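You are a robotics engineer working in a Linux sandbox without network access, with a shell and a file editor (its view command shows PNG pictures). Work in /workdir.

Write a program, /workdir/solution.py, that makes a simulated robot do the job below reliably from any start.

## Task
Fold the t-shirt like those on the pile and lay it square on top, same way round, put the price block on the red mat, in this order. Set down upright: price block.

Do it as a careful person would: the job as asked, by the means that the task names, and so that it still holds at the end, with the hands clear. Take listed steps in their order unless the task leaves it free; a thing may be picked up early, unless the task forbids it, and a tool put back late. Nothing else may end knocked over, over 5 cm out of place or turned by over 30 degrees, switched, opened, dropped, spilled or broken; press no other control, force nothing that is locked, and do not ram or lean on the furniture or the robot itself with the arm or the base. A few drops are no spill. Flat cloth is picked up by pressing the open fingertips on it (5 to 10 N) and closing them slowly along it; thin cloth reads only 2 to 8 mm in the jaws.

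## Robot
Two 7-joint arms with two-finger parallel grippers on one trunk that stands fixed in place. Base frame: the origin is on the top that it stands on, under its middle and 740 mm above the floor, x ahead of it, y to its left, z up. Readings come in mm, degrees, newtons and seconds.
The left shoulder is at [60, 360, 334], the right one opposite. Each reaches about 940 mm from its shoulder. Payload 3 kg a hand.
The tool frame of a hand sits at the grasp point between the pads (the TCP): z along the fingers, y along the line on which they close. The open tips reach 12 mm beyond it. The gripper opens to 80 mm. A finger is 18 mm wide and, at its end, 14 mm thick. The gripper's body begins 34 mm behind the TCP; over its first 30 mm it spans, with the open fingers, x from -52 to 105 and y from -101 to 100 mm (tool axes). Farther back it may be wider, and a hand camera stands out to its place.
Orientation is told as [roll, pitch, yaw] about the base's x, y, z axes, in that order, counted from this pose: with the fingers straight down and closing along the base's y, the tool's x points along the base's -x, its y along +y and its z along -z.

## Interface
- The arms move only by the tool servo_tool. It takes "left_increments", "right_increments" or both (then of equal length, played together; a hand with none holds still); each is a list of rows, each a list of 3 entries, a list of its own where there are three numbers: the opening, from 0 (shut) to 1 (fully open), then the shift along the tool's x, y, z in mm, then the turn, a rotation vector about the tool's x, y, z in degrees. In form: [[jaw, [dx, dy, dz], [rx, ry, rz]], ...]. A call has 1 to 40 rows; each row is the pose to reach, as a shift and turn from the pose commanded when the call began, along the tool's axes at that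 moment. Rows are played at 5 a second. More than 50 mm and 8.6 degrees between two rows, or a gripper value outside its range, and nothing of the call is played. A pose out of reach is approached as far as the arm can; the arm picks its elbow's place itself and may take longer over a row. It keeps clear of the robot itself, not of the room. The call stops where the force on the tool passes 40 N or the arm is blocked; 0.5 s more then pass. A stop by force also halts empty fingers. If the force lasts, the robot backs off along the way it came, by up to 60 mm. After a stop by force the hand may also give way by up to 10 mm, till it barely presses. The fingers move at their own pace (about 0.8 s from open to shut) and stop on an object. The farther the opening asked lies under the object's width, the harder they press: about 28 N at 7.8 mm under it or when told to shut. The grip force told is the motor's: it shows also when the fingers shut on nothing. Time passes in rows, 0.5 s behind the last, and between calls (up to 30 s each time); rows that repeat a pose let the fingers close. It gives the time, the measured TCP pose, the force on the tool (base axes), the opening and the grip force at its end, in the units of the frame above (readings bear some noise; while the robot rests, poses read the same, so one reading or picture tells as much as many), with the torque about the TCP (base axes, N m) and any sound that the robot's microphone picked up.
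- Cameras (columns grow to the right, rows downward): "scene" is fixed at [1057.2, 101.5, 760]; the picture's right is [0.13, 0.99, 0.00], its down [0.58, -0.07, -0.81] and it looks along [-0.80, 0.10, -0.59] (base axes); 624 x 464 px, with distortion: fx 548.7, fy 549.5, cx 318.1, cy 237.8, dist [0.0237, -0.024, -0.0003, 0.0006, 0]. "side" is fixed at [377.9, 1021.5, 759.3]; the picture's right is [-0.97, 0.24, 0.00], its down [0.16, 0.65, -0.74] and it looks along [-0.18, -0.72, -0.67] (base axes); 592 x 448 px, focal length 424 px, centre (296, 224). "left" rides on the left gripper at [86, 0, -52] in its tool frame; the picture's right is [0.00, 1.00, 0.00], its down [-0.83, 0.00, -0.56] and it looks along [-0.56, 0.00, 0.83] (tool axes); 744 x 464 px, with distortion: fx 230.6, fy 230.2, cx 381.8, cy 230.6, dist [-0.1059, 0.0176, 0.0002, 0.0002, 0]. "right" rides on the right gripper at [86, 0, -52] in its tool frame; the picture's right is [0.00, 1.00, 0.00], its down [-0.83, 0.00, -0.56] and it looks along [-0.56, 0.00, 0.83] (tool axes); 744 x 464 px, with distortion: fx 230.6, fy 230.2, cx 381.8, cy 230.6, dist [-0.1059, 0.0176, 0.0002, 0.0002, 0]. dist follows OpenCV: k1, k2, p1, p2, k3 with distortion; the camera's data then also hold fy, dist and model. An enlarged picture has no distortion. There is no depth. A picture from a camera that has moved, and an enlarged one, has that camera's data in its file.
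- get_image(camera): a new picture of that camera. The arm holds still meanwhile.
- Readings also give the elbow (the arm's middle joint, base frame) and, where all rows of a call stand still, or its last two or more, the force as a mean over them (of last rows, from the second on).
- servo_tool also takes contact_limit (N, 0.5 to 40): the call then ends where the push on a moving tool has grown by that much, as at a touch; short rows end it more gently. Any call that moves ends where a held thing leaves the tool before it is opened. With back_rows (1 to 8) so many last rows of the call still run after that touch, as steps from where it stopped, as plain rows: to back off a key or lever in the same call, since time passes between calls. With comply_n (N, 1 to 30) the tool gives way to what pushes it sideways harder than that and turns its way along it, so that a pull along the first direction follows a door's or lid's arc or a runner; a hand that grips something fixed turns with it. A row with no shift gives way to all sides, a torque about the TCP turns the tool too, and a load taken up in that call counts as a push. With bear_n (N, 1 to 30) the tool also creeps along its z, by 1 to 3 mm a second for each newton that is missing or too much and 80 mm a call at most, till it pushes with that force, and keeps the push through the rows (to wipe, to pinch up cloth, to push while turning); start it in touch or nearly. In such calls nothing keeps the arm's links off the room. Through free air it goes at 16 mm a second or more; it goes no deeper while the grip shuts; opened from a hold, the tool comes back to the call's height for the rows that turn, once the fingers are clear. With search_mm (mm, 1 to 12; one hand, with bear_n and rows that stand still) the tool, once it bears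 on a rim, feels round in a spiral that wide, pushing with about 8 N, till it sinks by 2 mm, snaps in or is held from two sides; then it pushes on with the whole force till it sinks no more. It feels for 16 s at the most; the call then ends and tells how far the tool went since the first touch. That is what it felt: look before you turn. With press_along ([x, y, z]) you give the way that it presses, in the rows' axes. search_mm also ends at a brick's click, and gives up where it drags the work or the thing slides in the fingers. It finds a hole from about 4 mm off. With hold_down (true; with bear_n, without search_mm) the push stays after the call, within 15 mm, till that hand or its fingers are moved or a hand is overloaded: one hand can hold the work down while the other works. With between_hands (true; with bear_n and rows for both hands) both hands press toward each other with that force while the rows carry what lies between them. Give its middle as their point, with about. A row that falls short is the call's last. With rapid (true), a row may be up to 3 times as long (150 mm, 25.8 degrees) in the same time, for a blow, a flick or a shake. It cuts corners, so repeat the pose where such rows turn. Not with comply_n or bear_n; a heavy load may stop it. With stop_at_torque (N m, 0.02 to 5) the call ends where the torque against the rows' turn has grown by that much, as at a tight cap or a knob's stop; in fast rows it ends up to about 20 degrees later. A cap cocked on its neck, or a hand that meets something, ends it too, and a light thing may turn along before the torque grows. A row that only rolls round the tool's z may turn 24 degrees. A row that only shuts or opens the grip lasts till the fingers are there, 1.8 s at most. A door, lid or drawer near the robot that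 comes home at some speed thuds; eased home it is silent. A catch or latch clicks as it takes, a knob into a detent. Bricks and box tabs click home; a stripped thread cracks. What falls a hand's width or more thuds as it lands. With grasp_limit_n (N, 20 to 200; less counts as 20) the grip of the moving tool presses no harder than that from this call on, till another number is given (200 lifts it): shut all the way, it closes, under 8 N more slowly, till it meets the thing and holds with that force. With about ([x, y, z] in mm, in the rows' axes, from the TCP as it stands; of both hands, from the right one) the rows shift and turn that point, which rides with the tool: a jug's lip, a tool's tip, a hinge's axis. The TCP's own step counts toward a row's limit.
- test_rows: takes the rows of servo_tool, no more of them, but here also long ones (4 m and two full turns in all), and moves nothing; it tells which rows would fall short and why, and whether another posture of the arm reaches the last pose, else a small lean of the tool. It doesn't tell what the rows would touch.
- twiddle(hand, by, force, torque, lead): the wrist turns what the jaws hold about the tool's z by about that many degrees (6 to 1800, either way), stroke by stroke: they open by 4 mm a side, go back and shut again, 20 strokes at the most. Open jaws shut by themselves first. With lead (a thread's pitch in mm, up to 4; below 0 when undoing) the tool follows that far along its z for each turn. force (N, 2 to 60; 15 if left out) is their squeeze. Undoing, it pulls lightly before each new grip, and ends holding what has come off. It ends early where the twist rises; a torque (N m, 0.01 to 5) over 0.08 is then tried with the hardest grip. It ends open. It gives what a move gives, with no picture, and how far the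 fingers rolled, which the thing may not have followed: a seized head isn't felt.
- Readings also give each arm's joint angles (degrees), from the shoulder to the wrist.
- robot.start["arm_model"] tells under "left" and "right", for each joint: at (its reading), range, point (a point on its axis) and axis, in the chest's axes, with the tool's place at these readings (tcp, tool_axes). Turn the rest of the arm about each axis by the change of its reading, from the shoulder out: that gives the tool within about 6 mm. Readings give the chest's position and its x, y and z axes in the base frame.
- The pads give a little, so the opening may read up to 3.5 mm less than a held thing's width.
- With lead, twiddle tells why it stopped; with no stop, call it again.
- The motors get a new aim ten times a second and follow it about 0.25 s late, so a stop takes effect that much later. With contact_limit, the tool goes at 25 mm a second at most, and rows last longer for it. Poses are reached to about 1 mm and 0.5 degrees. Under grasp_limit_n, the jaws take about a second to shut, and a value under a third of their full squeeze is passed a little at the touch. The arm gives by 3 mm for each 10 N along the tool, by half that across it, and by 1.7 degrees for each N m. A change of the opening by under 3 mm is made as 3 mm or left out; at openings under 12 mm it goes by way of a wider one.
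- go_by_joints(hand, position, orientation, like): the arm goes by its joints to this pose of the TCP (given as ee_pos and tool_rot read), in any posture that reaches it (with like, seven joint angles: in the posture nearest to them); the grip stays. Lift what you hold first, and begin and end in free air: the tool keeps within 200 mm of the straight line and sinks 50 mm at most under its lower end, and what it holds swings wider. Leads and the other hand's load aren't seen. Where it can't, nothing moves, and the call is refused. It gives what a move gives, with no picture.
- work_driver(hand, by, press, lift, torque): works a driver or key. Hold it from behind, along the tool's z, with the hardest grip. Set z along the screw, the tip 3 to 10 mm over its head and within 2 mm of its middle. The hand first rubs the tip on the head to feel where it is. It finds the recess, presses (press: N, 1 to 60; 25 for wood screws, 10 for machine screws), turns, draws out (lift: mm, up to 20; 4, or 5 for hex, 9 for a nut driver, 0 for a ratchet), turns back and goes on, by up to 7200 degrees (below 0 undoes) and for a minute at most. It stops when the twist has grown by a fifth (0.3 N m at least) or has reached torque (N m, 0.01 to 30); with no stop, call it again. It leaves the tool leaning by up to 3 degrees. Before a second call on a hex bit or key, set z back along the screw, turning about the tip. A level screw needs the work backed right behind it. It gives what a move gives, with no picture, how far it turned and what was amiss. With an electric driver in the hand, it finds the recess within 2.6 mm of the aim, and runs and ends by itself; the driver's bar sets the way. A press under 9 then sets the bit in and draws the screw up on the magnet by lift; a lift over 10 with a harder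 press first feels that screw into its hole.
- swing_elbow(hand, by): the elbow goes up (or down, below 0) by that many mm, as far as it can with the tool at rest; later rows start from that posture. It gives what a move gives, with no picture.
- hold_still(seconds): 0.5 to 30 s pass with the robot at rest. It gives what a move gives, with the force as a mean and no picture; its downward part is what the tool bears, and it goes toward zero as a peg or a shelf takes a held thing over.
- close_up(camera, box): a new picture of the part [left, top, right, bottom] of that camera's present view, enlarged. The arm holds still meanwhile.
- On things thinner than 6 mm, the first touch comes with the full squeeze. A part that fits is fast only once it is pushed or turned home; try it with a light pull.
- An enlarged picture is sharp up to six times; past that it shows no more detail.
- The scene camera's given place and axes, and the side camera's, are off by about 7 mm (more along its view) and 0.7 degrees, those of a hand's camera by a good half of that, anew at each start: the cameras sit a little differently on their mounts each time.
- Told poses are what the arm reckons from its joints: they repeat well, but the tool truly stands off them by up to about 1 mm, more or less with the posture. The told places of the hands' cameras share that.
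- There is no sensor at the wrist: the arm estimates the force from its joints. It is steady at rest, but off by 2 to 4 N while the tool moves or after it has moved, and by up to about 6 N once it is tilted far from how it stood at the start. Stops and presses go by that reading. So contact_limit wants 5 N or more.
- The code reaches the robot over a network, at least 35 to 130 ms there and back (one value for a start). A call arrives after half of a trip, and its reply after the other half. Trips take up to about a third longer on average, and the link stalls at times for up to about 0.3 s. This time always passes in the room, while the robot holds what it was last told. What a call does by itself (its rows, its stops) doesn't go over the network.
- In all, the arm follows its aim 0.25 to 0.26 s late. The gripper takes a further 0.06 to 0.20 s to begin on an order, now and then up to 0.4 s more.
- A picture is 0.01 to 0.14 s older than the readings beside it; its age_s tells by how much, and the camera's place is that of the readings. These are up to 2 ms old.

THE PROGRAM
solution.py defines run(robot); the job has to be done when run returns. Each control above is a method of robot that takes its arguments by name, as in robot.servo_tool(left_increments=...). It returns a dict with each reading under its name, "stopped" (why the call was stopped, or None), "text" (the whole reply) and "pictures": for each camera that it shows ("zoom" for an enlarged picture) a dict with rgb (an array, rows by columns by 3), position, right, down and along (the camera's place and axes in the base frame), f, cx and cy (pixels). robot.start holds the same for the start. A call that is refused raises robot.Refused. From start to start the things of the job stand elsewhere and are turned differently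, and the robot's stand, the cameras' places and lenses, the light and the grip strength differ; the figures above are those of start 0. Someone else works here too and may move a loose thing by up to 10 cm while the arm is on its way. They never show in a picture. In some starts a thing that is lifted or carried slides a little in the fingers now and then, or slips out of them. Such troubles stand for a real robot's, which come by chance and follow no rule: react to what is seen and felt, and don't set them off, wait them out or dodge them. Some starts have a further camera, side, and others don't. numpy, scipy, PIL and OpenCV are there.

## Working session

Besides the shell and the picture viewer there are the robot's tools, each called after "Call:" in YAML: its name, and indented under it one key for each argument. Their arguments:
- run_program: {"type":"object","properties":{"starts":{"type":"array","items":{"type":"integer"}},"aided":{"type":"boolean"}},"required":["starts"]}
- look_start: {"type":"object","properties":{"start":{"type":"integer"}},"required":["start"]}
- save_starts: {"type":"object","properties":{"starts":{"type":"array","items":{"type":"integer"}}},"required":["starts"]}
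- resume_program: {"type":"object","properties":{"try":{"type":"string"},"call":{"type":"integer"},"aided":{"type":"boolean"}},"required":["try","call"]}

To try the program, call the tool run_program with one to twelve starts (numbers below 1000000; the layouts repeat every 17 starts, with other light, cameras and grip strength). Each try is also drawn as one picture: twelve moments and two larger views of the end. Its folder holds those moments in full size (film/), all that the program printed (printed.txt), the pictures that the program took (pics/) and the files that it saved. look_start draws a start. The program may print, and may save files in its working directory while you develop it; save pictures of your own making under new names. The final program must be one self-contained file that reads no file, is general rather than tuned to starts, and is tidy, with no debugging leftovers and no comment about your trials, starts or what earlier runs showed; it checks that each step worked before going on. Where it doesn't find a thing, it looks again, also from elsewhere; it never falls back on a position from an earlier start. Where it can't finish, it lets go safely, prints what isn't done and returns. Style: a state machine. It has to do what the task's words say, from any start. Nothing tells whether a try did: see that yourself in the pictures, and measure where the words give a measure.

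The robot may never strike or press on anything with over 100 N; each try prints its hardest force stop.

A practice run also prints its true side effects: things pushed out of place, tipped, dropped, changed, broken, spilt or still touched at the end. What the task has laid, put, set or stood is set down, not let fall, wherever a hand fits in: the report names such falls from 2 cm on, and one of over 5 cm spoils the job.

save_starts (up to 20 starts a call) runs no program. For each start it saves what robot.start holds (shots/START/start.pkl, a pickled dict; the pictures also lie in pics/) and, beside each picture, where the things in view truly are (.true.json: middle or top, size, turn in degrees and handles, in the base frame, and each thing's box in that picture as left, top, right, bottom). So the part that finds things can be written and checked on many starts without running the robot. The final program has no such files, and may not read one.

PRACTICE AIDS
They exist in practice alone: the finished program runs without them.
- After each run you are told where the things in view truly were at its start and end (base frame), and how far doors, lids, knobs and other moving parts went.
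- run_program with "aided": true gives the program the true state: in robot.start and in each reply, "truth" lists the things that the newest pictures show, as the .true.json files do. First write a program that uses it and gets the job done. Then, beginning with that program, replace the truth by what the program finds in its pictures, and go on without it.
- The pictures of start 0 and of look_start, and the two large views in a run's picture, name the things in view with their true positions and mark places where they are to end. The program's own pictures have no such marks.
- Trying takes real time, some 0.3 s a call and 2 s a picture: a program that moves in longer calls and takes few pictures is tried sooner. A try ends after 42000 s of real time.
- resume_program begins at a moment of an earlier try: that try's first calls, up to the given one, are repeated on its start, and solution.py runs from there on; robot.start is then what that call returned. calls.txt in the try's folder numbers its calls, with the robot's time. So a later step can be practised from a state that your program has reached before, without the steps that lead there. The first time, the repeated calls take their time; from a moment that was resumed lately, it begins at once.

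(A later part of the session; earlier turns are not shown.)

```bash
cd /workdir && cat src/20_body.py src/30_picture.py
```

```text
# ---------------------------------------------------------------------------- motion

class Way:
    """A waypoint of one hand. What is left out stays as it was; `step` is the travel per row."""

    def __init__(self, position=None, axes=None, jaw=None, step=45.0, rows=1):
        self.position = None if position is None else np.array(position, float)
        self.axes, self.jaw, self.step, self.rows = axes, jaw, step, rows


def filled(ways, position, axes, jaw):
    """The waypoints with nothing left out."""
    full = []
    for way in ways:
        position = position if way.position is None else way.position
        axes = axes if way.axes is None else way.axes
        jaw = jaw if way.jaw is None else way.jaw
        full.append(Way(position, axes, jaw, way.step, way.rows))
    return full


def rows_needed(a, b, step=None, spin=7.5):
    angle = np.degrees(Rotation.from_matrix(a.axes.T @ b.axes).magnitude())
    return int(np.ceil(max(np.linalg.norm(b.position - a.position) / (step or b.step), angle / spin, 1)))


def sampled(ways, counts):
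    """Positions, axes and openings of the rows that lead through the waypoints, from the first on."""
    positions, axes, jaws = [], [], []
    for a, b, count in zip(ways, ways[1:], counts):
        share = np.arange(1, count + 1)[:, None] / count
        twist = Rotation.from_matrix(a.axes.T @ b.axes).as_rotvec()
        positions.append(a.position + share * (b.position - a.position))
        axes.append(a.axes @ Rotation.from_rotvec(share * twist).as_matrix())
        jaws += [b.jaw] * count
    return np.concatenate(positions), np.concatenate(axes), jaws


class Plan:
    """For each hand that takes part: the option chosen, its waypoints and the postures along them."""

    def __init__(self, option, ways, postures, clearance):
        self.option, self.ways, self.postures, self.clearance = option, ways, postures, clearance

    def part(self, first, last=None):
        return {hand: ways[first:last] for hand, ways in self.ways.items()}


class Body:
    """The robot's two arms: readings, planned moves and pictures."""

    AMPLE, TIGHTEST = 35.0, -14.0

    def __init__(self, robot):
        self.robot = robot
        self.reading = dict(robot.start)
        chest = np.array(self.reading["chest position"], float)
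        self.arms = {h: Arm(robot.start["arm_model"][h], chest, self.reading["chest axes"]) for h in HANDS}
        self.room = Room(self.arms)
        self.jaw = {h: 1.0 if self.gap(h) > 20 else 0.0 for h in HANDS}
        self.aim = {h: None for h in HANDS}

    def position(self, hand):
        return np.array(self.reading[hand + "_ee_pos"], float)

    def axes(self, hand):
        roll, pitch, yaw = self.reading[hand + "_tool_rot"]
        return tool(yaw, pitch, roll)

    def posture(self, hand):
        return np.array(self.reading[hand + "_joint angles"], float)

    def gap(self, hand):
        return self.reading[hand + "_finger_gap"]

    def grip(self, hand):
        return self.reading[hand + "_grip_force"]

    def force(self, hand):
        return np.array(self.reading[hand + "_contact_force"], float)

    def here(self, hand):
        """The pose last commanded; after a stop, the measured one."""
        position, axes = self.aim[hand] or (self.position(hand), self.axes(hand))
        return Way(position, axes, self.jaw[hand])

    def call(self, control, **arguments):
        reply = getattr(self.robot, control)(**arguments)
        self.reading.update(reply)
        return reply

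    def holds(self, hand):
        return self.jaw[hand] == 0 and 0.6 < self.gap(hand) < 45

    def wait(self, seconds):
        self.call("hold_still", seconds=seconds)

    def move(self, ways, may_stop=False, **options):
        """Plays the hands' waypoints in step with each other. Tells whether they were played to the end."""
        length = max(len(w) for w in ways.values())
        full = {}
        for hand, given in ways.items():
            now = self.here(hand)
            full[hand] = [now] + filled(list(given) + [Way()] * (length - len(given)), now.position, now.axes, now.jaw)
        counts = [max(max(rows_needed(w[k], w[k + 1]), w[k + 1].rows) for w in full.values()) for k in range(length)]
        paths = {hand: sampled(w, counts) for hand, w in full.items()}
        for first in range(0, sum(counts), 40):
            rows = {}
            for hand, (positions, axes, jaws) in paths.items():
                now, part = self.here(hand), slice(first, first + 40)
                shifts = (positions[part] - now.position) @ now.axes
                turns = Rotation.from_matrix(now.axes.T @ axes[part]).as_rotvec(degrees=True)
                rows[hand + "_increments"] = [[float(j), s.tolist(), t.tolist()]
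                                              for j, s, t in zip(jaws[part], shifts, turns)]
                self.aim[hand], self.jaw[hand] = (positions[part][-1], axes[part][-1]), jaws[part][-1]
            stopped = self.call("servo_tool", **rows, **options)["stopped"]
            if "bear_n" not in options and max(np.linalg.norm(self.aim[h][0] - self.position(h)) for h in paths) > 15:
                stopped = stopped or "a hand fell short of its pose"
            if stopped or "bear_n" in options:
                self.aim.update(dict.fromkeys(paths))
            if stopped and not may_stop:
                raise Setback(stopped)
            if stopped:
                return False
        return True

    def spin_by(self, hand, angle, rows):
        """Turns a tool that points down about the vertical, in longer rows than other turns may take."""
        now = self.here(hand)
        sense = now.axes[2, 2]
        shares = list(np.arange(1, rows + 1) / rows) + [1.0] * 4
        increments = [[float(now.jaw), [0, 0, 0], [0, 0, float(np.sign(sense) * angle * share)]] for share in shares]
        self.aim[hand] = None
        stopped = self.call("servo_tool", **{hand + "_increments": increments})["stopped"]
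        if stopped:
            raise Setback(stopped)

    def plan(self, options, costs=None, placed=()):
        """Picks, for each hand, the list of waypoints and the posture that keep clearest.

        Hands in `placed` go on from where they are; the others begin at their first waypoint in any posture.
        A hand that takes no part is reckoned to be at rest, unless it holds something or the others are placed.
        """
        full = {}
        for hand, lists in options.items():
            now = self.here(hand)
            full[hand] = [filled(([now] if hand in placed else ways[:1]) + list(ways), now.position, now.axes, now.jaw)
                          for ways in lists]
        everything = [ways for lists in full.values() for ways in lists]
        counts = [max(rows_needed(w[k], w[k + 1], 40.0, 15.0) for w in everything) for k in range(len(everything[0]) - 1)]
        ranked = {}
        for hand in HANDS:
            if hand in full:
                ranked[hand] = self._rank(hand, full[hand], counts, (costs or {}).get(hand), hand in placed)
            else:
                still = self.posture(hand) if placed or self.holds(hand) else self.rest_posture(hand)
                ranked[hand] = [(0.0, self.AMPLE, None, np.tile(still, (sum(counts), 1)))]
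        best = None
        for pair in itertools.product(*ranked.values()):
            cost = sum(entry[0] for entry in pair)
            if best is not None and min(entry[1] for entry in pair) - cost <= best[0]:
                continue
            clear = min(self.room.between({h: e[3] for h, e in zip(HANDS, pair)}).min(), *(e[1] for e in pair))
            if best is None or clear - cost > best[0]:
                best = (clear - cost, clear, dict(zip(HANDS, pair)))
        chosen = {hand: best[2][hand] for hand in options}
        plan = Plan({h: e[2] for h, e in chosen.items()}, {h: options[h][e[2]] for h, e in chosen.items()},
                    {h: e[3] for h, e in chosen.items()}, best[1])
        explain(self, "", plan)
        if plan.clearance < self.TIGHTEST:
            raise Setback("the arms have no room for the move")
        return plan

    def _rank(self, hand, lists, counts, costs, placed):
        arm = self.arms[hand]
        paths = [sampled(ways, counts) for ways in lists]
        seeds = self.posture(hand)[None] if placed else arm.seeds(lists[0][0].position)
        index = np.repeat(np.arange(len(lists)), len(seeds))
        positions, axes = np.array([p[0] for p in paths])[index], np.array([p[1] for p in paths])[index]
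        q = np.tile(seeds, (len(lists), 1))
        if not placed:
            q, _ = arm.solve(q, positions[:, 0], axes[:, 0])
        postures, miss = arm.follow(q, positions, axes)
        clear = self.room.clearance(hand, postures.reshape(-1, 7)).reshape(len(index), -1).min(1)
        jerk = np.abs(np.diff(postures, axis=1)).max((1, 2), initial=0.0)
        clear = np.minimum(clear, self.AMPLE) - np.where(miss > 3, 50 + miss, 0) - 2 * np.maximum(jerk - 18, 0)
        cost = 0.02 * np.abs(postures[:, 0] - self.posture(hand)).max(1)
        if costs is not None:
            cost = cost + np.array(costs, float)[index]
        return [(cost[i], clear[i], index[i], postures[i]) for i in np.argsort(cost - clear)[:24]]

    def _sweep(self, hand, a, b, other, floor, apart):
        """By how much the way by the joints between two postures is tighter than it has to be."""
        q = np.linspace(a, b, 16)
        clear = np.minimum(self.room.clearance(hand, q), 2 * (self.arms[hand].pose(q)[0][:, 2] - floor) + self.AMPLE)
        return min(clear.min() - np.clip(min(clear[0], clear[-1]), 0, 20),
                   self.room.between({hand: q, OTHER[hand]: other[None]}).min() - apart)

    def _route(self, hand, now, goal, other, apart):
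        """The postures that lead from one to another with the most room, and the margin that they leave."""
        arm = self.arms[hand]
        if np.abs(goal - now).max() < 1.5:
            return 0.0, []
        ends = arm.pose(np.array([now, goal]))[0]
        floor = min(ends[:, 2].min(), 130)
        best = (self._sweep(hand, now, goal, other, floor, apart), [goal])
        if best[0] > -6:
            return best
        lifted = [arm.solve(q[None].copy(), at(p + 60 * unit(at(p[:2] - arm.base, 0)), max(p[2] + 100, 280)),
                            arm.pose(q[None])[1])[0][0] for q, p in zip((now, goal), ends)]
        rest = self.rest_posture(hand)
        for stops in ([lifted[0]], [lifted[1]], lifted, [rest], [lifted[0], rest, lifted[1]]):
            chain = [now] + stops + [goal]
            margin = min(self._sweep(hand, a, b, other, floor, apart) for a, b in zip(chain, chain[1:]))
            if margin > best[0]:
                best = (margin, stops + [goal])
            if margin > -6:
                break
        return best

    def rest_posture(self, hand):
        """The arm straight ahead of its own base, the hand high and clear of the middle."""
        arm = self.arms[hand]
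        position = at(arm.base + [400, 0], 360)
        return arm.solve(arm.seeds(position)[:1], position, tool(0))[0][0]

    def _legs(self, goals, roundabout):
        """Moves of one arm at a time that lead to the goals, in an order that leaves the arms room."""
        now = {h: self.posture(h) for h in HANDS}
        apart = min(25, *(self.room.between({h: q.get(h, now[h])[None] for h in HANDS})[0] for q in (now, goals)))
        orders = [[(a, goals.get(a)), (b, goals.get(b))] for a, b in (HANDS, HANDS[::-1])]
        orders += [[(b, self.rest_posture(b))] + order for order, b in zip(orders, HANDS[::-1])]
        orders += [[(a, self.rest_posture(a))] + order for order, a in zip(orders[2:], HANDS)]
        best = None
        for order in orders[4 if roundabout else 0:]:
            postures, margin, legs = dict(now), 0.0, []
            for hand, goal in order:
                if goal is not None and (hand in goals or not self.holds(hand)):
                    room, stops = self._route(hand, postures[hand], goal, postures[OTHER[hand]], apart)
                    postures[hand], margin, legs = goal, min(margin, room), legs + [(hand, q) for q in stops]
            if best is None or margin > best[0]:
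                best = (margin, legs)
            if margin > -6:
                break
        return best[1]

    def travel(self, goals, roundabout=False):
        """Takes arms by their joints to postures; where the robot finds no way, by way of rest."""
        for hand, q in self._legs(goals, roundabout):
            position, axes = (value[0] for value in self.arms[hand].pose(q[None]))
            self.aim[hand] = None
            try:
                stopped = self.call("go_by_joints", hand=hand, position=position.tolist(),
                                    orientation=tool_angles(axes).tolist(), like=q.tolist())["stopped"]
            except self.robot.Refused as refusal:
                print("REFUSED", refusal, hand, self.posture(hand), q)
                if not roundabout:
                    return self.travel(goals, True)
                stopped = not self.move({hand: [Way(position, axes)]}, may_stop=True)
            if stopped:
                raise Setback("the %s arm was stopped on its way" % hand)

    def rest(self, *hands):
        self.travel({hand: self.rest_posture(hand) for hand in hands})

    def begin(self, plan):
        """Takes the plan's hands to its start; an empty hand that has no part in it goes to rest."""
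        goals = {hand: self.rest_posture(hand) for hand in HANDS if not self.holds(hand)}
        self.travel({**goals, **{hand: postures[0] for hand, postures in plan.postures.items()}})


# ---------------------------------------------------------------------------- pictures

class Picture:
    """A picture with its camera's geometry. `grey` is the colour of the table top in this camera."""

    def __init__(self, data, grey=None):
        self.rgb = np.asarray(data["rgb"], np.float32)
        self.position = np.array(data["position"], float)
        self.frame = np.array([data["right"], data["down"], data["along"]], float)
        self.focal = np.array([data["f"], data.get("fy", data["f"])])
        self.centre = np.array([data["cx"], data["cy"]])
        self.dist = np.array(data.get("dist", np.zeros(5)), float)
        self.grey = self._table_colour() if grey is None else grey

    def _table_colour(self):
        points = Grid((60, 400), (-700, 800), 10).points(0)
        colours = self.sample(self.rgb, points)[self.sees(points)]
        if len(colours) < 50:
            colours = self.rgb.reshape(-1, 3)[::50]
        spread = np.ptp(colours, axis=1) / (colours.sum(1) + 1)
        return np.median(colours[spread <= np.percentile(spread, 60)], axis=0) + 1

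    def project(self, points):
        """Pixels of points; those behind the camera or far off its axis land outside the picture."""
        local = (np.asarray(points, float) - self.position) @ self.frame.T
        depth = np.maximum(local[..., 2], 1e-3)
        x, y = local[..., 0] / depth, local[..., 1] / depth
        r2 = x * x + y * y
        k1, k2, p1, p2, k3 = self.dist
        scale = 1 + r2 * (k1 + r2 * (k2 + r2 * k3))
        bent = np.stack([x * scale + 2 * p1 * x * y + p2 * (r2 + 2 * x * x),
                         y * scale + p1 * (r2 + 2 * y * y) + 2 * p2 * x * y], -1)
        widest = 1.5 * ((self.centre / self.focal) ** 2).sum()
        return np.where((r2 < widest)[..., None], bent * self.focal + self.centre, -1e4)

    def sees(self, points):
        pixels = self.project(points)
        return ((pixels > 1) & (pixels < np.array(self.rgb.shape[1::-1]) - 2)).all(-1)

    def sample(self, image, points):
        """The values that an image of the picture's size has at a 2-D array of points in the room."""
        pixels = self.project(points).astype(np.float32)
        return cv2.remap(np.asarray(image, np.float32), pixels[..., 0], pixels[..., 1], cv2.INTER_LINEAR)

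    def colours(self, points=None):
        return Colours((self.rgb if points is None else self.sample(self.rgb, points)) / self.grey)


class Colours:
    """Sorts the pixels of a white-balanced image by colour; the table top has a brightness of 1."""

    def __init__(self, image):
        image = cv2.GaussianBlur(image.astype(np.float32), (0, 0), 0.7)
        self.brightness = image.mean(2)
        r, g, b = np.moveaxis(image / (image.sum(2, keepdims=True) + 0.06), 2, 0)
        hue = (g - b) / np.maximum(r - b, 0.01)
        self.yellow = (r - b > 0.2) & (hue > 0.54) & (hue < 0.76)
        self.wood = (r - b > 0.12) & (hue > 0.33) & (hue <= 0.54)
        self.red = (r - b > 0.2) & (hue <= 0.33)
        self.blue = (b - r > 0.055) & (g - r > 0.03) & (self.brightness > 0.3)
        self.print = self.red | self.blue
        self.cloth = self.yellow | self.print | (self.wood & grown(self.red, 3))


class Grid:
    """A raster of a level rectangle: rows run along x, columns along y."""

    def __init__(self, x_range, y_range, cell=2.0):
        self.origin, self.cell = np.array([x_range[0], y_range[0]], float), cell
        self.xy = np.stack(np.meshgrid(np.arange(*x_range, cell), np.arange(*y_range, cell), indexing="ij"), -1)

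    def points(self, z):
        return np.dstack([self.xy, np.full(self.xy.shape[:2], float(z))])

    def outline(self, mask):
        contours = cv2.findContours(mask.astype(np.uint8), cv2.RETR_EXTERNAL, cv2.CHAIN_APPROX_NONE)[0]
        return self.origin + self.cell * max(contours, key=len)[:, 0, ::-1]

    def lookup(self, mask, xy):
        index = np.round((np.asarray(xy) - self.origin) / self.cell).astype(int)
        inside = ((index >= 0) & (index < mask.shape)).all(-1)
        index = np.clip(index, 0, np.array(mask.shape) - 1)
        return mask[index[..., 0], index[..., 1]] * inside


def disc(radius):
    return cv2.getStructuringElement(cv2.MORPH_ELLIPSE, (2 * int(radius) + 1,) * 2)


def grown(mask, radius):
    return cv2.dilate(mask.astype(np.uint8), disc(radius)) > 0


def opened(mask, radius):
    return cv2.morphologyEx(mask.astype(np.uint8), cv2.MORPH_OPEN, disc(radius)) > 0


def closed(mask, radius):
    return cv2.morphologyEx(mask.astype(np.uint8), cv2.MORPH_CLOSE, disc(radius)) > 0


def pieces(mask, least=1):
    """The connected pieces of a mask, the largest first."""
    labels, count = ndimage.label(mask)
    sizes = np.bincount(labels.ravel(), minlength=count + 1)[1:]
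    return [labels == k + 1 for k in np.argsort(-sizes) if sizes[k] >= least]
```

```bash
cd /workdir && cat src/40_find.py src/45_slab.py
```

```text
# ---------------------------------------------------------------------------- finding things in pictures

class Box:
    """A rectangle seen from above: `along` is the direction of its length."""

    def __init__(self, points, angle):
        self.angle, self.along = angle, direction(angle)
        self.across = leftward(self.along)
        local = points @ np.array([self.along, self.across]).T
        low, high = local.min(0), local.max(0)
        self.length, self.width = high - low
        self.centre = (low + high) / 2 @ np.array([self.along, self.across])

    @classmethod
    def narrowest(cls, points, near=0.0, span=90.0):
        hull = cv2.convexHull(points.astype(np.float32))[:, 0].astype(float)
        return min((cls(hull, near + step) for step in np.arange(-span, span, 0.5)), key=lambda box: box.width)

    def point(self, along, across=0.0):
        return self.centre + along * self.along + across * self.across


class Patch:
    """One connected piece of a colour on a level raster."""

    def __init__(self, grid, mask):
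        self.grid, self.mask = grid, ndimage.binary_fill_holes(mask)
        self.outline = grid.outline(self.mask)
        self.centre = grid.xy[self.mask].mean(0)
        self.area = self.mask.sum() * grid.cell ** 2

    def covers(self, xy):
        return self.grid.lookup(self.mask, xy)

    def fullness(self, radius):
        """For each point of the outline, the share of a disc round it that the patch covers."""
        kernel = disc(radius / self.grid.cell).astype(np.float32)
        share = cv2.filter2D(self.mask.astype(np.float32), -1, kernel / kernel.sum(), borderType=cv2.BORDER_CONSTANT)
        return self.grid.lookup(share, self.outline)


class Overhead:
    """A picture from above, laid on the level plane at height z."""

    def __init__(self, picture, z, front_edge, cell=2.0):
        reach = min(0.9 * (picture.position[2] - z), 460)
        x, y = picture.position[:2]
        self.grid = Grid((max(x - reach, -120), min(x + reach, front_edge + 70)), (y - reach, y + reach), cell)
        self.colours = picture.colours(self.grid.points(z))

    def patches(self, mask, least, most=np.inf):
        found = [Patch(self.grid, piece) for piece in pieces(mask, least / self.grid.cell ** 2)]
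        return [patch for patch in found if patch.area <= most]

    def red_patches(self):
        """The red patches as two lists: suns printed on a shirt, and those that lie by themselves."""
        suns, others = [], []
        for patch in self.patches(opened(self.colours.red, 3 / self.grid.cell), 600):
            ring = grown(patch.mask, 12 / self.grid.cell) & ~grown(patch.mask, 5 / self.grid.cell)
            (suns if self.colours.yellow[ring].mean() > 0.45 else others).append(patch)
        return suns, others

    def garments(self):
        mask = self.colours.cloth
        for patch in self.red_patches()[1]:
            mask = mask & ~grown(patch.mask, 5 / self.grid.cell)
        return self.patches(closed(opened(mask, 1), 5 / self.grid.cell), 12000)

    def packet(self, garment):
        """A folded shirt's rectangle, with `along` from the collar to the fold; None if no print shows."""
        suns = [sun for sun in self.red_patches()[0] if garment.covers(sun.centre)]
        waves = self.colours.blue & grown(garment.mask, 6 / self.grid.cell)
        if not suns or waves.sum() * self.grid.cell ** 2 < 600:
            return None
        box = Box.narrowest(garment.outline, heading(self.grid.xy[waves].mean(0) - suns[0].centre), 25)
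        box.sun = suns[0].centre
        return box


def find_pile(picture, front_edge):
    view = Overhead(picture, PILE_HEIGHT - 10, front_edge)
    for box in map(view.packet, view.garments()):
        if box and abs(box.width - FOLDED_WIDTH) < 70 and abs(box.length - FOLDED_LENGTH) < 70:
            return box
    return None


def find_shirt(picture, front_edge, pile, z=4.0):
    view = Overhead(picture, z, front_edge)
    for garment in view.garments():
        if not garment.covers(pile.centre) and np.linalg.norm(garment.centre - pile.centre) > 150:
            garment.view = view
            return garment
    return None


def find_mat(picture, front_edge):
    area = MAT_SIZE[0] * MAT_SIZE[1]
    for patch in Overhead(picture, MAT_SIZE[2], front_edge).red_patches()[1]:
        if 0.45 * area < patch.area < 1.4 * area:
            return Box.narrowest(patch.outline)
    return None


def find_block(picture, front_edge):
    view = Overhead(picture, BLOCK_SIZE[2], front_edge, cell=1.0)
    mask = (view.colours.wood | view.colours.yellow) & (view.grid.xy[..., 0] < front_edge + 10)
    for patch in view.garments():
        mask &= ~grown(patch.mask, 4)
    boxes = [Box.narrowest(patch.outline) for patch in view.patches(closed(opened(mask, 3), 3), 600, 4500)]
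    boxes = [box for box in boxes if 40 < box.length < 90 and 14 < box.width < 60]
    return min(boxes, key=lambda box: np.hypot(box.length - BLOCK_SIZE[0], box.width - BLOCK_SIZE[1]), default=None)


def find_front_edge(picture):
    """The x at which the table top meets its wooden rim, in a picture taken from beyond it."""
    grid = Grid((300, 700), picture.position[1] + np.array([-200, 200]), 1.0)
    share = picture.colours(grid.points(0)).wood.mean(1)
    if share.max() < 0.4:
        return None
    return float(grid.xy[np.argmax(share > 0.5 * share.max()), 0, 0])


def carved(pictures, grid, heights):
    """The cells of a stack of rasters that show as cloth in every picture which has them in view."""
    masks = [ndimage.binary_fill_holes(closed(picture.colours().cloth, 2)) for picture in pictures]
    solid = []
    for z in heights:
        points = grid.points(z)
        seen = np.array([picture.sees(points) for picture in pictures])
        cloth = np.array([picture.sample(mask, points) > 0.4 for picture, mask in zip(pictures, masks)])
        solid.append((cloth | ~seen).all(0) & (seen.sum(0) >= 2))
    return np.array(solid)


def summits(values, places, apart):
    """Indices of the local minima of `values`, the lowest first."""
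    order, found = np.argsort(values), []
    for i in order:
        if not np.isfinite(values[i]):
            break
        near = np.linalg.norm(places - places[i], axis=1) < apart
        if values[i] <= values[near].min() and not near[found].any():
            found.append(i)
    return found


def find_lobes(shirt):
    """The three ends that stick out most from a heap, as (tip, outward direction); the loneliest first."""
    tips = shirt.outline[summits(shirt.fullness(60), shirt.outline, 50)[:3]]
    lobes = []
    for tip in tips:
        near = shirt.mask & (np.linalg.norm(shirt.grid.xy - tip, axis=2) < 70)
        lobes.append((tip, unit(tip - shirt.grid.xy[near].mean(0))))
    return sorted(lobes, key=lambda lobe: -np.linalg.norm(tips - lobe[0], axis=1).sum())


def find_hanging_tips(pictures, holder):
    """The lowest points of a shirt that hangs from `holder`, the lowest first."""
    grid = Grid(holder[0] + np.array([-150, 150]), holder[1] + np.array([-150, 150]), 3.0)
    heights = np.arange(max(holder[2] - 580, 80), holder[2] - 220, 3.0)
    solid = ndimage.binary_opening(carved(pictures, grid, heights), np.ones((2, 2, 2)))
    bottom = np.where(solid.any(0), heights[solid.argmax(0)], np.inf)
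    places, levels = grid.xy[np.isfinite(bottom)], bottom[np.isfinite(bottom)]
    tips = []
    for i in summits(levels, places, 28):
        end = (np.linalg.norm(places - places[i], axis=1) < 28) & (levels < levels[i] + 10)
        tips.append(at(places[end].mean(0), levels[i]))
    return [tip for tip in tips if tip[2] < tips[0][2] + 70]


def find_hem(shirt, facing=180.0):
    """The two ends of the longest straight stretch of the outline that faces a heading, the left one first."""
    outline, best = shirt.outline, (0, None)
    for angle in facing + np.arange(-40.0, 40.5, 1.0):
        outward = direction(angle)
        depth, along = outline @ outward, outline @ leftward(outward)
        span = np.unique(np.round(along[depth > depth.max() - 14] / 6))
        if len(span) > best[0]:
            best = (len(span), outward)
    outward = best[1]
    sideways = leftward(outward) * np.sign(leftward(outward)[1])
    band = outline[outline @ outward > (outline @ outward).max() - 50]
    return [band[np.argmax(band @ (outward + side * sideways))] for side in (1, -1)], 6 * best[0]


class Layout:
    """A shirt that lies lengthwise with its hem toward the robot, measured from the middle of the hem."""

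    def __init__(self, shirt):
        self.shirt = shirt
        points = shirt.grid.xy[shirt.mask]
        self.hem, self.along = np.array([points[:, 0].min(), shirt.centre[1]]), np.array([1.0, 0.0])
        self.across = leftward(self.along)
        stations = np.arange(45.0, 215.0, 6.0)
        for _ in range(3):
            middle = [(self.reach(1, a) - self.reach(-1, a)) / 2 for a in stations]
            slope, offset = np.polyfit(stations, middle, 1)
            self.hem = self.hem + offset * self.across
            self.along = unit(self.along + slope * self.across)
            self.across = leftward(self.along)
            inner = np.abs((points - self.hem) @ self.across) < 60
            self.hem = self.hem + np.percentile((points[inner] - self.hem) @ self.along, 0.5) * self.along
        self.widths = np.array([self.reach(1, a) + self.reach(-1, a) for a in stations])
        self.length = ((points - self.hem) @ self.along).max()

    def point(self, along, across=0.0):
        return self.hem + along * self.along + across * self.across

    def reach(self, side, along):
        """How far the cloth reaches from the middle line to one side."""
        steps = np.arange(0.0, 280.0, 1.0)
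        covered = self.shirt.covers(self.point(along) + side * steps[:, None] * self.across)
        return steps[covered].max(initial=0.0)


# ---------------------------------------------------------------------------- carrying a folded shirt

class Slab:
    """A folded shirt that lies at height `base`, and the poses of a hand that holds it by its fold.

    The lower finger reaches `depth` under the fold and tips the shirt up about its collar end.
    """

    TIPPED = 15.0

    def __init__(self, centre, angle, base):
        self.centre, self.angle, self.base = np.array(centre, float), angle, base
        self.along = direction(angle)

    def way(self, side, tipped, slope, opening, depth, shift=(0, 0, 0), **more):
        """`slope` is that of the fingers, `shift` is along the shirt, across it and upward."""
        axes = jaws_along_x(side, 90 - slope, 0, self.angle)
        x, z = FOLDED_LENGTH * direction(tipped)
        fold = at(self.centre + (x - FOLDED_LENGTH / 2 + shift[0]) * self.along + shift[1] * leftward(self.along),
                  self.base + z + shift[2])
        upward = axes[:, 1] * np.sign(axes[2, 1])
        return Way(fold + (depth - FINGERTIP) * axes[:, 2] + opening / 2 * upward, axes, **more)

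    def hook(self, side, slope, depth, thickness):
        """Open fingers go under the fold and tip the shirt so far that shutting them does the rest."""
        held = self.way(side, self.TIPPED, self.TIPPED, thickness, depth + 4)
        return [self.way(side, 0, slope, 80, depth, (55, 0, 90), jaw=1.0), self.way(side, 0, slope, 80, depth, (45, 0, -3)),
                self.way(side, 0, slope, 80, depth, (0, 0, -3), step=12),
                self.way(side, 4, (slope + self.TIPPED) / 2, 80, depth + 2, step=8), Way(held.position, held.axes, step=8)]

    def held(self, side, opening, depth, lift, tipped=TIPPED, forward=0.0, **more):
        return self.way(side, tipped, tipped, opening, depth, (forward, 0, lift), **more)

    def release(self, side, slope, opening, depth):
        """The collar end is set down, then the lower finger lets the fold down and comes away from under it."""
        return [self.held(side, opening, depth, 30, step=20), self.held(side, opening, depth, 0, step=10),
                Way(jaw=0.6), Way(jaw=0.8), Way(jaw=1.0, rows=2),
                self.way(side, 4, (slope + self.TIPPED) / 2, 80, depth - 2, step=6),
                self.way(side, 0, slope, 80, depth - 4, (0, 0, -4), step=5), self.way(side, 0, slope, 80, depth, (52, 0, -4), step=12),
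                self.way(side, 0, slope, 80, depth, (62, 0, 110))]
```

```bash
cd /workdir && cat src/50_job.py
```

```text
# ---------------------------------------------------------------------------- the job

class Job:
    """The state machine. Each state is a method that does one step, checks it and names the next state."""

    PINCH_OPENING, PINCH_FORCE = 0.4, 7.0

    def __init__(self, robot):
        self.body = Body(robot)
        self.grey = {}
        self.edge = None
        self.pile = None
        self.shirt_place = None
        self.holder = None
        self.layout = None

    # ------------------------------------------------------------------------ looking

    def picture(self, camera):
        picture = Picture(self.body.call("get_image", camera=camera)["pictures"][camera], self.grey.get(camera))
        self.grey[camera] = picture.grey
        return picture

    def look_down(self, xy, height=490.0, hand=None):
        """A picture from a hand's camera that looks straight down on a place."""
        hand = hand or ("left" if xy[1] > -150 else "right")
        yaws = (0, 45, -45, 90, -90)
        options = [[Way(at(xy + 42 * direction(yaw), height - 91), tool(yaw, 34))] for yaw in yaws]
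        self.body.begin(self.body.plan({hand: options}, {hand: [0.4 * abs(yaw) for yaw in yaws]}))
        if self.body.jaw[hand] < 1:
            self.body.move({hand: [Way(jaw=1.0, rows=2)]})
        return self.picture(hand)

    def search(self, name, finder, near=None, height=490.0):
        """Looks for a thing where it was last seen, then all along the table."""
        places = [np.array([300.0, y]) for y in (620, 0, -400, 330)]
        for place in ([] if near is None else [near]) + places:
            found = finder(self.look_down(place, height if place is near else 490.0))
            if found is not None and np.linalg.norm(found.centre - place) > 0.3 * height:
                found = finder(self.look_down(self.within_view(found.centre), height))
            if found is not None:
                return found
        raise Setback("the %s was not found" % name)

    def within_view(self, xy):
        return np.array([max(xy[0], 170.0), xy[1]])

    def see_shirt(self, z=4.0):
        shirt = self.search("shirt", lambda picture: find_shirt(picture, self.edge, self.pile, z), self.shirt_place)
        self.shirt_place = np.array([np.clip(shirt.centre[0], 260, 400), shirt.centre[1]])
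        return shirt

    # ------------------------------------------------------------------------ gripping

    def shut(self, hands, slowly=False, **options):
        """Shuts the grippers and checks that each has something in it."""
        for _ in range(4):
            ways = {hand: [Way(jaw=self.body.jaw[hand] / 2 * slowly), Way(jaw=0, rows=1 if slowly else 2)] for hand in hands}
            if self.body.move(ways, may_stop=True, **options) and min(map(self.body.grip, hands)) > 2.5:
                break
        if not all(map(self.body.holds, hands)):
            raise Setback("the fingers shut on nothing")

    def pinch(self, plan):
        """Begins a plan whose second waypoint lies just above flat cloth, and pinches the cloth up there."""
        self.body.begin(plan)
        self.body.move({hand: [Way(ways[1].position + 20 * UP, jaw=self.PINCH_OPENING), Way(ways[1].position, step=20)]
                        for hand, ways in plan.ways.items()})
        self.body.move({hand: [Way(rows=5)] for hand in plan.ways}, bear_n=self.PINCH_FORCE)
        self.shut(list(plan.ways), slowly=True, bear_n=self.PINCH_FORCE)
        self.carry({hand: [Way(self.body.position(hand) + 14 * UP, step=14)] for hand in plan.ways})

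    def carry(self, ways):
        """Moves hands that hold cloth, and checks that those that stay shut still hold it."""
        self.body.move(ways)
        if any(self.body.jaw[hand] == 0 and not self.body.holds(hand) for hand in ways):
            raise Setback("the cloth slipped out of the fingers")

    # ------------------------------------------------------------------------ states: getting to know the table

    def survey(self):
        self.look_down(np.array([300.0, -400.0]))
        self.look_down(np.array([300.0, 330.0]))
        self.edge = self.body.room.front_edge = self.measure_front_edge()
        self.pile = self.search("pile", lambda picture: find_pile(picture, self.edge))
        self.shirt_place = np.array([280.0, 0.0])
        return self.lift_sleeve

    def measure_front_edge(self):
        for y in (0.0, 300.0, -300.0):
            seen = find_front_edge(self.look_down(np.array([610.0, y]), 260))
            if seen is not None:
                return self.feel_front_edge(seen, 250.0)
        raise Setback("the table's front edge was not found")

    def feel_front_edge(self, seen, y):
        """Touches the table's rim with the side of the shut fingers."""
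        start = np.array([seen + 9 + 16, y, FINGERTIP - 14])
        self.body.room.front_edge = seen
        self.body.begin(self.body.plan({"left": [[Way(start + [10, 0, 90], tool(0))]]}))
        self.body.move({"left": [Way(jaw=0), Way(start, step=25), Way(rows=2)]})
        touched = not self.body.move({"left": [Way(start - [30, 0, 0], step=1.6)]}, may_stop=True, contact_limit=7)
        felt = self.body.position("left")[0] - 9
        print("edge seen", seen, "felt", felt, touched, self.body.force("left"))
        self.body.move({"left": [Way(start), Way(start + [0, 0, 90], jaw=1.0)]})
        return felt if touched and abs(felt - seen) < 13 else seen

    # ------------------------------------------------------------------------ states: from the heap to a flat shirt

    HANG = np.array([350.0, -140.0, 690.0])

    def lift_sleeve(self):
        """Takes the end that sticks out of the heap by itself, a sleeve, and lets the shirt hang from it."""
        tip, outward = self.choose_lobe(find_lobes(self.see_shirt(10.0)))
        spot, options, costs = tip - 24 * outward, [], []
        for yaw, pitch in itertools.product((0, 180, 25, -25, 155, -155, 45, -45, 135, -135), (0, 15, -15, 28, -28)):
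            axes = tool(heading(outward) + yaw, pitch)
            touch = at(spot, 2.5 + 0.15 * abs(pitch)) - FINGERTIP * axes[:, 2]
            options.append([Way(touch + 85 * UP, axes), Way(touch + 16 * UP, jaw=0.5), Way(touch, step=8),
                            Way(at(spot + 0.3 * (self.HANG[:2] - spot), 200)), Way(self.HANG, tool(heading(outward) + yaw))])
            costs.append(0.4 * abs(wrap(yaw, 180)) + 0.5 * abs(pitch))
        plan = self.body.plan({"right": options}, {"right": costs})
        self.body.begin(plan)
        self.body.move(plan.part(1, 3))
        self.shut(["right"])
        self.holder = "right"
        self.carry(plan.part(3))
        return self.take_other_sleeve

    def choose_lobe(self, lobes):
        return lobes[0]

    def see_tips(self, hand, backward=False):
        """Looks at the hanging shirt from three places with the free hand's camera."""
        side, holder = SIDE[hand], self.body.position(self.holder)
        places = [(215, 140, 35), (120, 215, 18), (0, 240, 0)][::-1 if backward else 1]
        ways = [Way(at(holder[:2] + [x, side * y], holder[2] - 420), tool(-side * (90 + a), -75), 1.0)
                for x, y, a in places]
        placed = [hand] if backward else []
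        plan = self.body.plan({hand: [ways]}, placed=placed)
        if not placed:
            self.body.begin(plan)
        pictures = []
        for way in ways:
            if np.linalg.norm(way.position - self.body.position(hand)) > 10 or self.body.jaw[hand] < 1:
                self.body.move({hand: [way]})
            pictures.append(self.picture(hand))
        tips = find_hanging_tips(pictures, holder)
        if not tips:
            raise Setback("the hanging shirt was not seen")
        return tips

    def choose_tip(self, tips, axis):
        return min(tips, key=lambda tip: tip[2] + np.linalg.norm(tip[:2] - axis))

    def spin(self, hand, angle):
        """Turns a hanging shirt about the vertical, whichever way round the wrist allows."""
        axes, angles = self.body.here(hand).axes, (angle, angle - 360 * np.sign(angle))
        options = [[Way(axes=turn(UP, a * k / 8) @ axes) for k in range(1, 9)] for a in angles]
        plan = self.body.plan({hand: options}, {hand: [0.05 * abs(a) for a in angles]}, placed=[hand])
        steps = int(abs(angles[plan.option[hand]]) / 20) + 1
        self.body.spin_by(hand, angles[plan.option[hand]], steps)

    def take_other_sleeve(self):
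        """Takes the hanging shirt's other sleeve by its tip."""
        hand = OTHER[self.holder]
        side, axis = SIDE[hand], self.body.position(self.holder)[:2]
        tips = self.see_tips(hand)
        tip = self.choose_tip(tips, axis)
        free_side = self.free_side(tip, tips, axis)
        if abs(wrap(free_side - 75 * side)) > 30:
            angle = wrap(75 * side - free_side)
            self.spin(self.holder, angle)
            expected = at(axis, 0) + turn(UP, angle) @ (tip - at(axis, 0))
            tips = self.see_tips(hand, backward=True)
            tip = self.match_tip(tips, expected)
            free_side = self.free_side(tip, tips, axis)
        goal, options = tip + 14 * UP, []
        bearings = side * np.array([45, 60, 75, 90, 105])
        for bearing in bearings:
            axes = tool(bearing + 180, -80)
            options.append([Way(goal - 110 * axes[:, 2], axes, 0.8), Way(goal, step=25)])
        plan = self.body.plan({hand: options}, {hand: 0.4 * np.abs(wrap(bearings - free_side))}, placed=[hand])
        self.body.move(plan.ways)
        self.shut([hand])
        return self.spread_hem

    def match_tip(self, tips, expected):
        return min(tips, key=lambda tip: np.linalg.norm(tip - expected))

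    @staticmethod
    def free_side(tip, tips, axis):
        """The heading from which a tip can be reached past the others."""
        away = sum((unit((tip - other)[:2]) for other in tips if other is not tip), np.zeros(2))
        return heading(unit(away) + unit(tip[:2] - axis))

    def spread_hem(self):
        """Holds the shirt out by both sleeves and drags it down onto the table, so that the hem lies free."""
        near, far, options, costs = 172.0, min(self.edge - 55, 410), {}, {}
        for hand, side in SIDE.items():
            now = self.body.here(hand).axes
            upright = tool(heading(now[:, 1]) - 90)
            options[hand], costs[hand] = [], []
            for twist, tilt in itertools.product((0, -40, 40, -80, 80), (30, 45, 60)):
                def axes(share):
                    return turn([0, 1, 0], share * tilt) @ turn(UP, twist) @ upright
                y, lift = 180 * side + 20 * SIDE[OTHER[self.holder]], 0 if hand == self.holder else 24
                options[hand].append([
                    Way([340, y, 440 + lift], axes(0.4)), Way([near, y, 385 + lift], axes(1), step=35),
                    Way([near, y, 330 + lift], step=25), Way([near + 85, y, 250 + lift], step=25),
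                    Way([near + 175, y, 168 + lift], axes(0.5), step=25), Way([far, y, 115], axes(0.3), step=25),
                    Way([far - 8, 0.92 * y, 55], axes(0.2), step=25), Way(jaw=0.6, rows=2), Way([far + 12, 0.92 * y, 170])])
                costs[hand].append(0.15 * abs(twist) + 0.1 * tilt)
        plan = self.body.plan(options, costs, placed=HANDS)
        self.carry(plan.part(0, 1))
        self.watch()
        self.carry(plan.part(1))
        self.shirt_place = np.array([300.0, 0.0])
        return self.lay_flat

    def lay_flat(self):
        """Lifts the shirt by its hem corners and draws it over the front edge, toward the robot."""
        corners, straight = find_hem(self.see_shirt())
        if straight < 190 or not 235 < np.linalg.norm(corners[0] - corners[1]) < 345:
            raise Setback("the hem does not lie free")
        across = unit(corners[0] - corners[1])
        inward, yaw = -leftward(across), heading(across) - 90
        edge, options, costs = self.edge, {}, {}
        for (hand, side), corner in zip(SIDE.items(), corners):
            spot, y, end = corner - 22 * side * across + 22 * inward, 134 * side, edge - 338
            options[hand], costs[hand] = [], []
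            for first, last in itertools.product((0, 8, 15), (15, 25, 35)):
                options[hand].append([
                    Way(at(spot, 65), jaws_along_x(side, first, yaw=yaw)), Way(at(spot, 22 + 0.35 * first)),
                    Way([max(spot[0] + 60, edge - 140), (y + spot[1]) / 2, 170]),
                    Way([edge - 80, y, 330], jaws_along_x(side)), Way([edge - 30, y, 470]), Way([edge + 60, y, 450]),
                    Way([edge + 60, y, 250]), Way([edge + 10, y, 80]),
                    Way([edge - 100, y, 45], jaws_along_x(side, last), step=35), Way([end, y, 22 + 0.4 * last], step=30),
                    Way(jaw=0.4, rows=3), Way([end + 10, y, 62], jaws_along_x(side, 40)), Way([end + 140, y, 130])])
                costs[hand].append(first + 0.2 * last)
        plan = self.body.plan(options, costs)
        self.pinch(plan)
        self.carry(plan.part(2, 6))
        self.watch()
        self.carry(plan.part(6))
        self.shirt_place = np.array([edge - 90, 0.0])
        return self.fold_sides

    # ------------------------------------------------------------------------ states: folding

    def fold_sides(self):
        shirt = self.see_shirt()
        self.layout = Layout(shirt)
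        print("flat", self.layout.hem, heading(self.layout.along), self.layout.widths.min(), self.layout.widths.max(), self.layout.length)
        if self.layout.widths.min() < SHIRT_WIDTH - 45 or self.layout.length < SHIRT_LENGTH - 50:
            raise Setback("the shirt does not lie flat")
        for side in (1, -1):
            self.fold_side(side)
        return self.fold_in_half

    def fold_side(self, side):
        """Two hands, one near the hem and one at the sleeve, turn a side over toward the middle."""
        layout, crease = self.layout, FOLDED_WIDTH / 2 - 2
        own = "left" if side > 0 else "right"
        near = max(50.0, 105 - layout.hem[0])
        far = min(312.0, self.edge - 45 - layout.hem[0])
        spots = {OTHER[own]: (near, layout.reach(side, near) - 13),
                 own: (far, min(layout.reach(side, far) - 22, 162))}
        options, costs = {}, {}
        for hand, (along, out) in spots.items():
            radius, options[hand], costs[hand] = out - crease, [], []
            for yaw, pitch in itertools.product((0, 180), (0, -12, 12, -22, 22)):
                spot = layout.point(along, side * out)
                ways = [Way(at(spot, 70), tool(heading(layout.along) + yaw, pitch)), Way(at(spot, 22))]
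                for angle in range(30, 181, 30):
                    x, z = direction(angle)
                    ways.append(Way(at(layout.point(along, side * (crease + radius * x)),
                                       18 + 0.85 * radius * z + (6 if angle > 140 else 0)), step=20))
                end = ways[-1].position - at(15 * side * layout.across, 0)
                ways += [Way(jaw=0.45, rows=3), Way(end + 10 * UP, step=12), Way(end + at(10 * layout.along, 50)),
                         Way(end + at(90 * layout.along, 90))]
                options[hand].append(ways)
                costs[hand].append(0.3 * abs(pitch))
        plan = self.body.plan(options, costs)
        self.pinch(plan)
        self.carry(plan.part(2))

    def fold_in_half(self):
        """Takes the shoulders where they overhang the front edge and folds them back onto the hem."""
        strip = Layout(self.see_shirt(8.0))
        print("strip", strip.hem, heading(strip.along), strip.widths.min(), strip.widths.max(), strip.length)
        edge, yaw = self.edge, heading(strip.along)
        gripped = (edge - strip.hem[0]) / strip.along[0]
        crease = edge + 12
        radius = gripped - 192
        end = crease - (206 - (SHIRT_LENGTH + 5 - gripped))
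        options, costs = {}, {}
        for hand, side in SIDE.items():
            y = strip.point(gripped, 72 * side)[1]
            options[hand], costs[hand] = [], []
            for last, swing in itertools.product((-25, -12, 0, 12), (0, 8, 16)):
                def way(x, z, tilt, **more):
                    axes = jaws_along_x(side, tilt, -side * swing, yaw)
                    return Way(np.array([x, y + (x - edge) * np.tan(np.radians(yaw)), z]) - FINGERTIP * axes[:, 2], axes, **more)
                ways = [way(edge + 45, 30, 62, jaw=1.0), way(edge + 2, 4, 62, step=15), way(edge + 40, 32, 50, step=20)]
                for angle, tilt, share in ((28, 35, 1.0), (55, 30, 0.96), (80, 25, 0.92), (105, 15, 0.88), (130, 10, 0.86)):
                    x, z = share * radius * direction(angle)
                    ways.append(way(crease + x, 10 + z, min(tilt, last + 25) if angle > 100 else tilt, step=30))
                ways += [way(end + 18, 75, last, step=25), way(end, 32, last, step=15), Way(jaw=0.5, rows=3),
                         way(end - 22, 42, last, step=10), way(end - 22, 100, last), way(end + 50, 160, last)]
                options[hand].append(ways)
                costs[hand].append(0.3 * (last + 25) + 0.6 * swing)
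        plan = self.body.plan(options, costs)
        self.body.begin(plan)
        self.body.move(plan.part(0, 2))
        self.watch()
        self.shut(HANDS)
        self.carry(plan.part(2, 6))
        self.watch()
        self.carry(plan.part(6, 10))
        self.watch()
        self.carry(plan.part(10))
        self.shirt_place = np.array([edge - 60, strip.point(gripped)[1]])
        return self.stack

    # ------------------------------------------------------------------------ states: the pile and the price block

    def stack(self):
        """Takes the folded shirt by its fold and lays it on the pile, collar first."""
        self.pile = self.search("pile", lambda picture: find_pile(picture, self.edge), self.within_view(self.pile.centre + [60, 0]))
        shirt = self.see_shirt(12.0)
        packet = Box.narrowest(shirt.outline, 0.0, 20.0)
        fold = packet.point(packet.length / 2)
        print("packet", packet.centre, packet.angle, packet.width, packet.length, "overhang", fold[0] - self.edge, "pile", self.pile.centre, self.pile.angle, self.pile.width, self.pile.length)
        if fold[0] < self.edge + 8:
            raise Setback("the fold does not overhang the front edge")
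        held = fold[0] - self.edge - 2
        grip = np.array([self.edge + 2, fold[1], 8.0])
        front = self.pile.point((FOLDED_LENGTH + packet.length) / 4 - held)
        options = []
        for side, tilt, carried in itertools.product((1, -1), (20, 35), (0, 20)):
            def way(tip, tilt, yaw, **more):
                axes = jaws_along_x(side, tilt, -30, yaw)
                return Way(tip - FINGERTIP * axes[:, 2], axes, **more)

            def over_pile(back, up, tilt, **more):
                return way(at(front - back * self.pile.along, PILE_HEIGHT + up), tilt, self.pile.angle, **more)
            options.append([
                way(grip + [45, 20, 28], 60, packet.angle, jaw=1.0), way(grip, 60, packet.angle, step=15),
                way(grip + [-10, 0, 50], 45, 0, step=20), way(grip + [-50, 0, 150], 20, 0, step=25),
                way(grip + [-70, 30, 290], carried, 0, step=25), way(np.array([390, 400, 335]), carried, self.pile.angle, step=30),
                over_pile(20, 275, tilt, step=30), over_pile(205, 235, tilt, step=25), over_pile(200, 195, tilt, step=15),
                over_pile(160, 168, tilt, step=15), over_pile(95, 120, 35, step=20), over_pile(40, 62, 40, step=20),
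                over_pile(0, 24, 45, step=15), Way(jaw=0.5, rows=3), over_pile(-45, 34, 45, step=15), over_pile(-70, 150, 45)])
        plan = self.body.plan({"left": options})
        self.body.begin(plan)
        self.body.move(plan.part(0, 2))
        self.watch()
        self.shut(["left"])
        self.carry(plan.part(2, 5))
        self.watch()
        self.carry(plan.part(5, 9))
        self.watch()
        self.carry(plan.part(9, 13))
        self.watch()
        self.carry(plan.part(13))
        self.look_down(self.within_view(self.pile.centre + [60, 0]))
        return None

    def watch(self):
        pass
```

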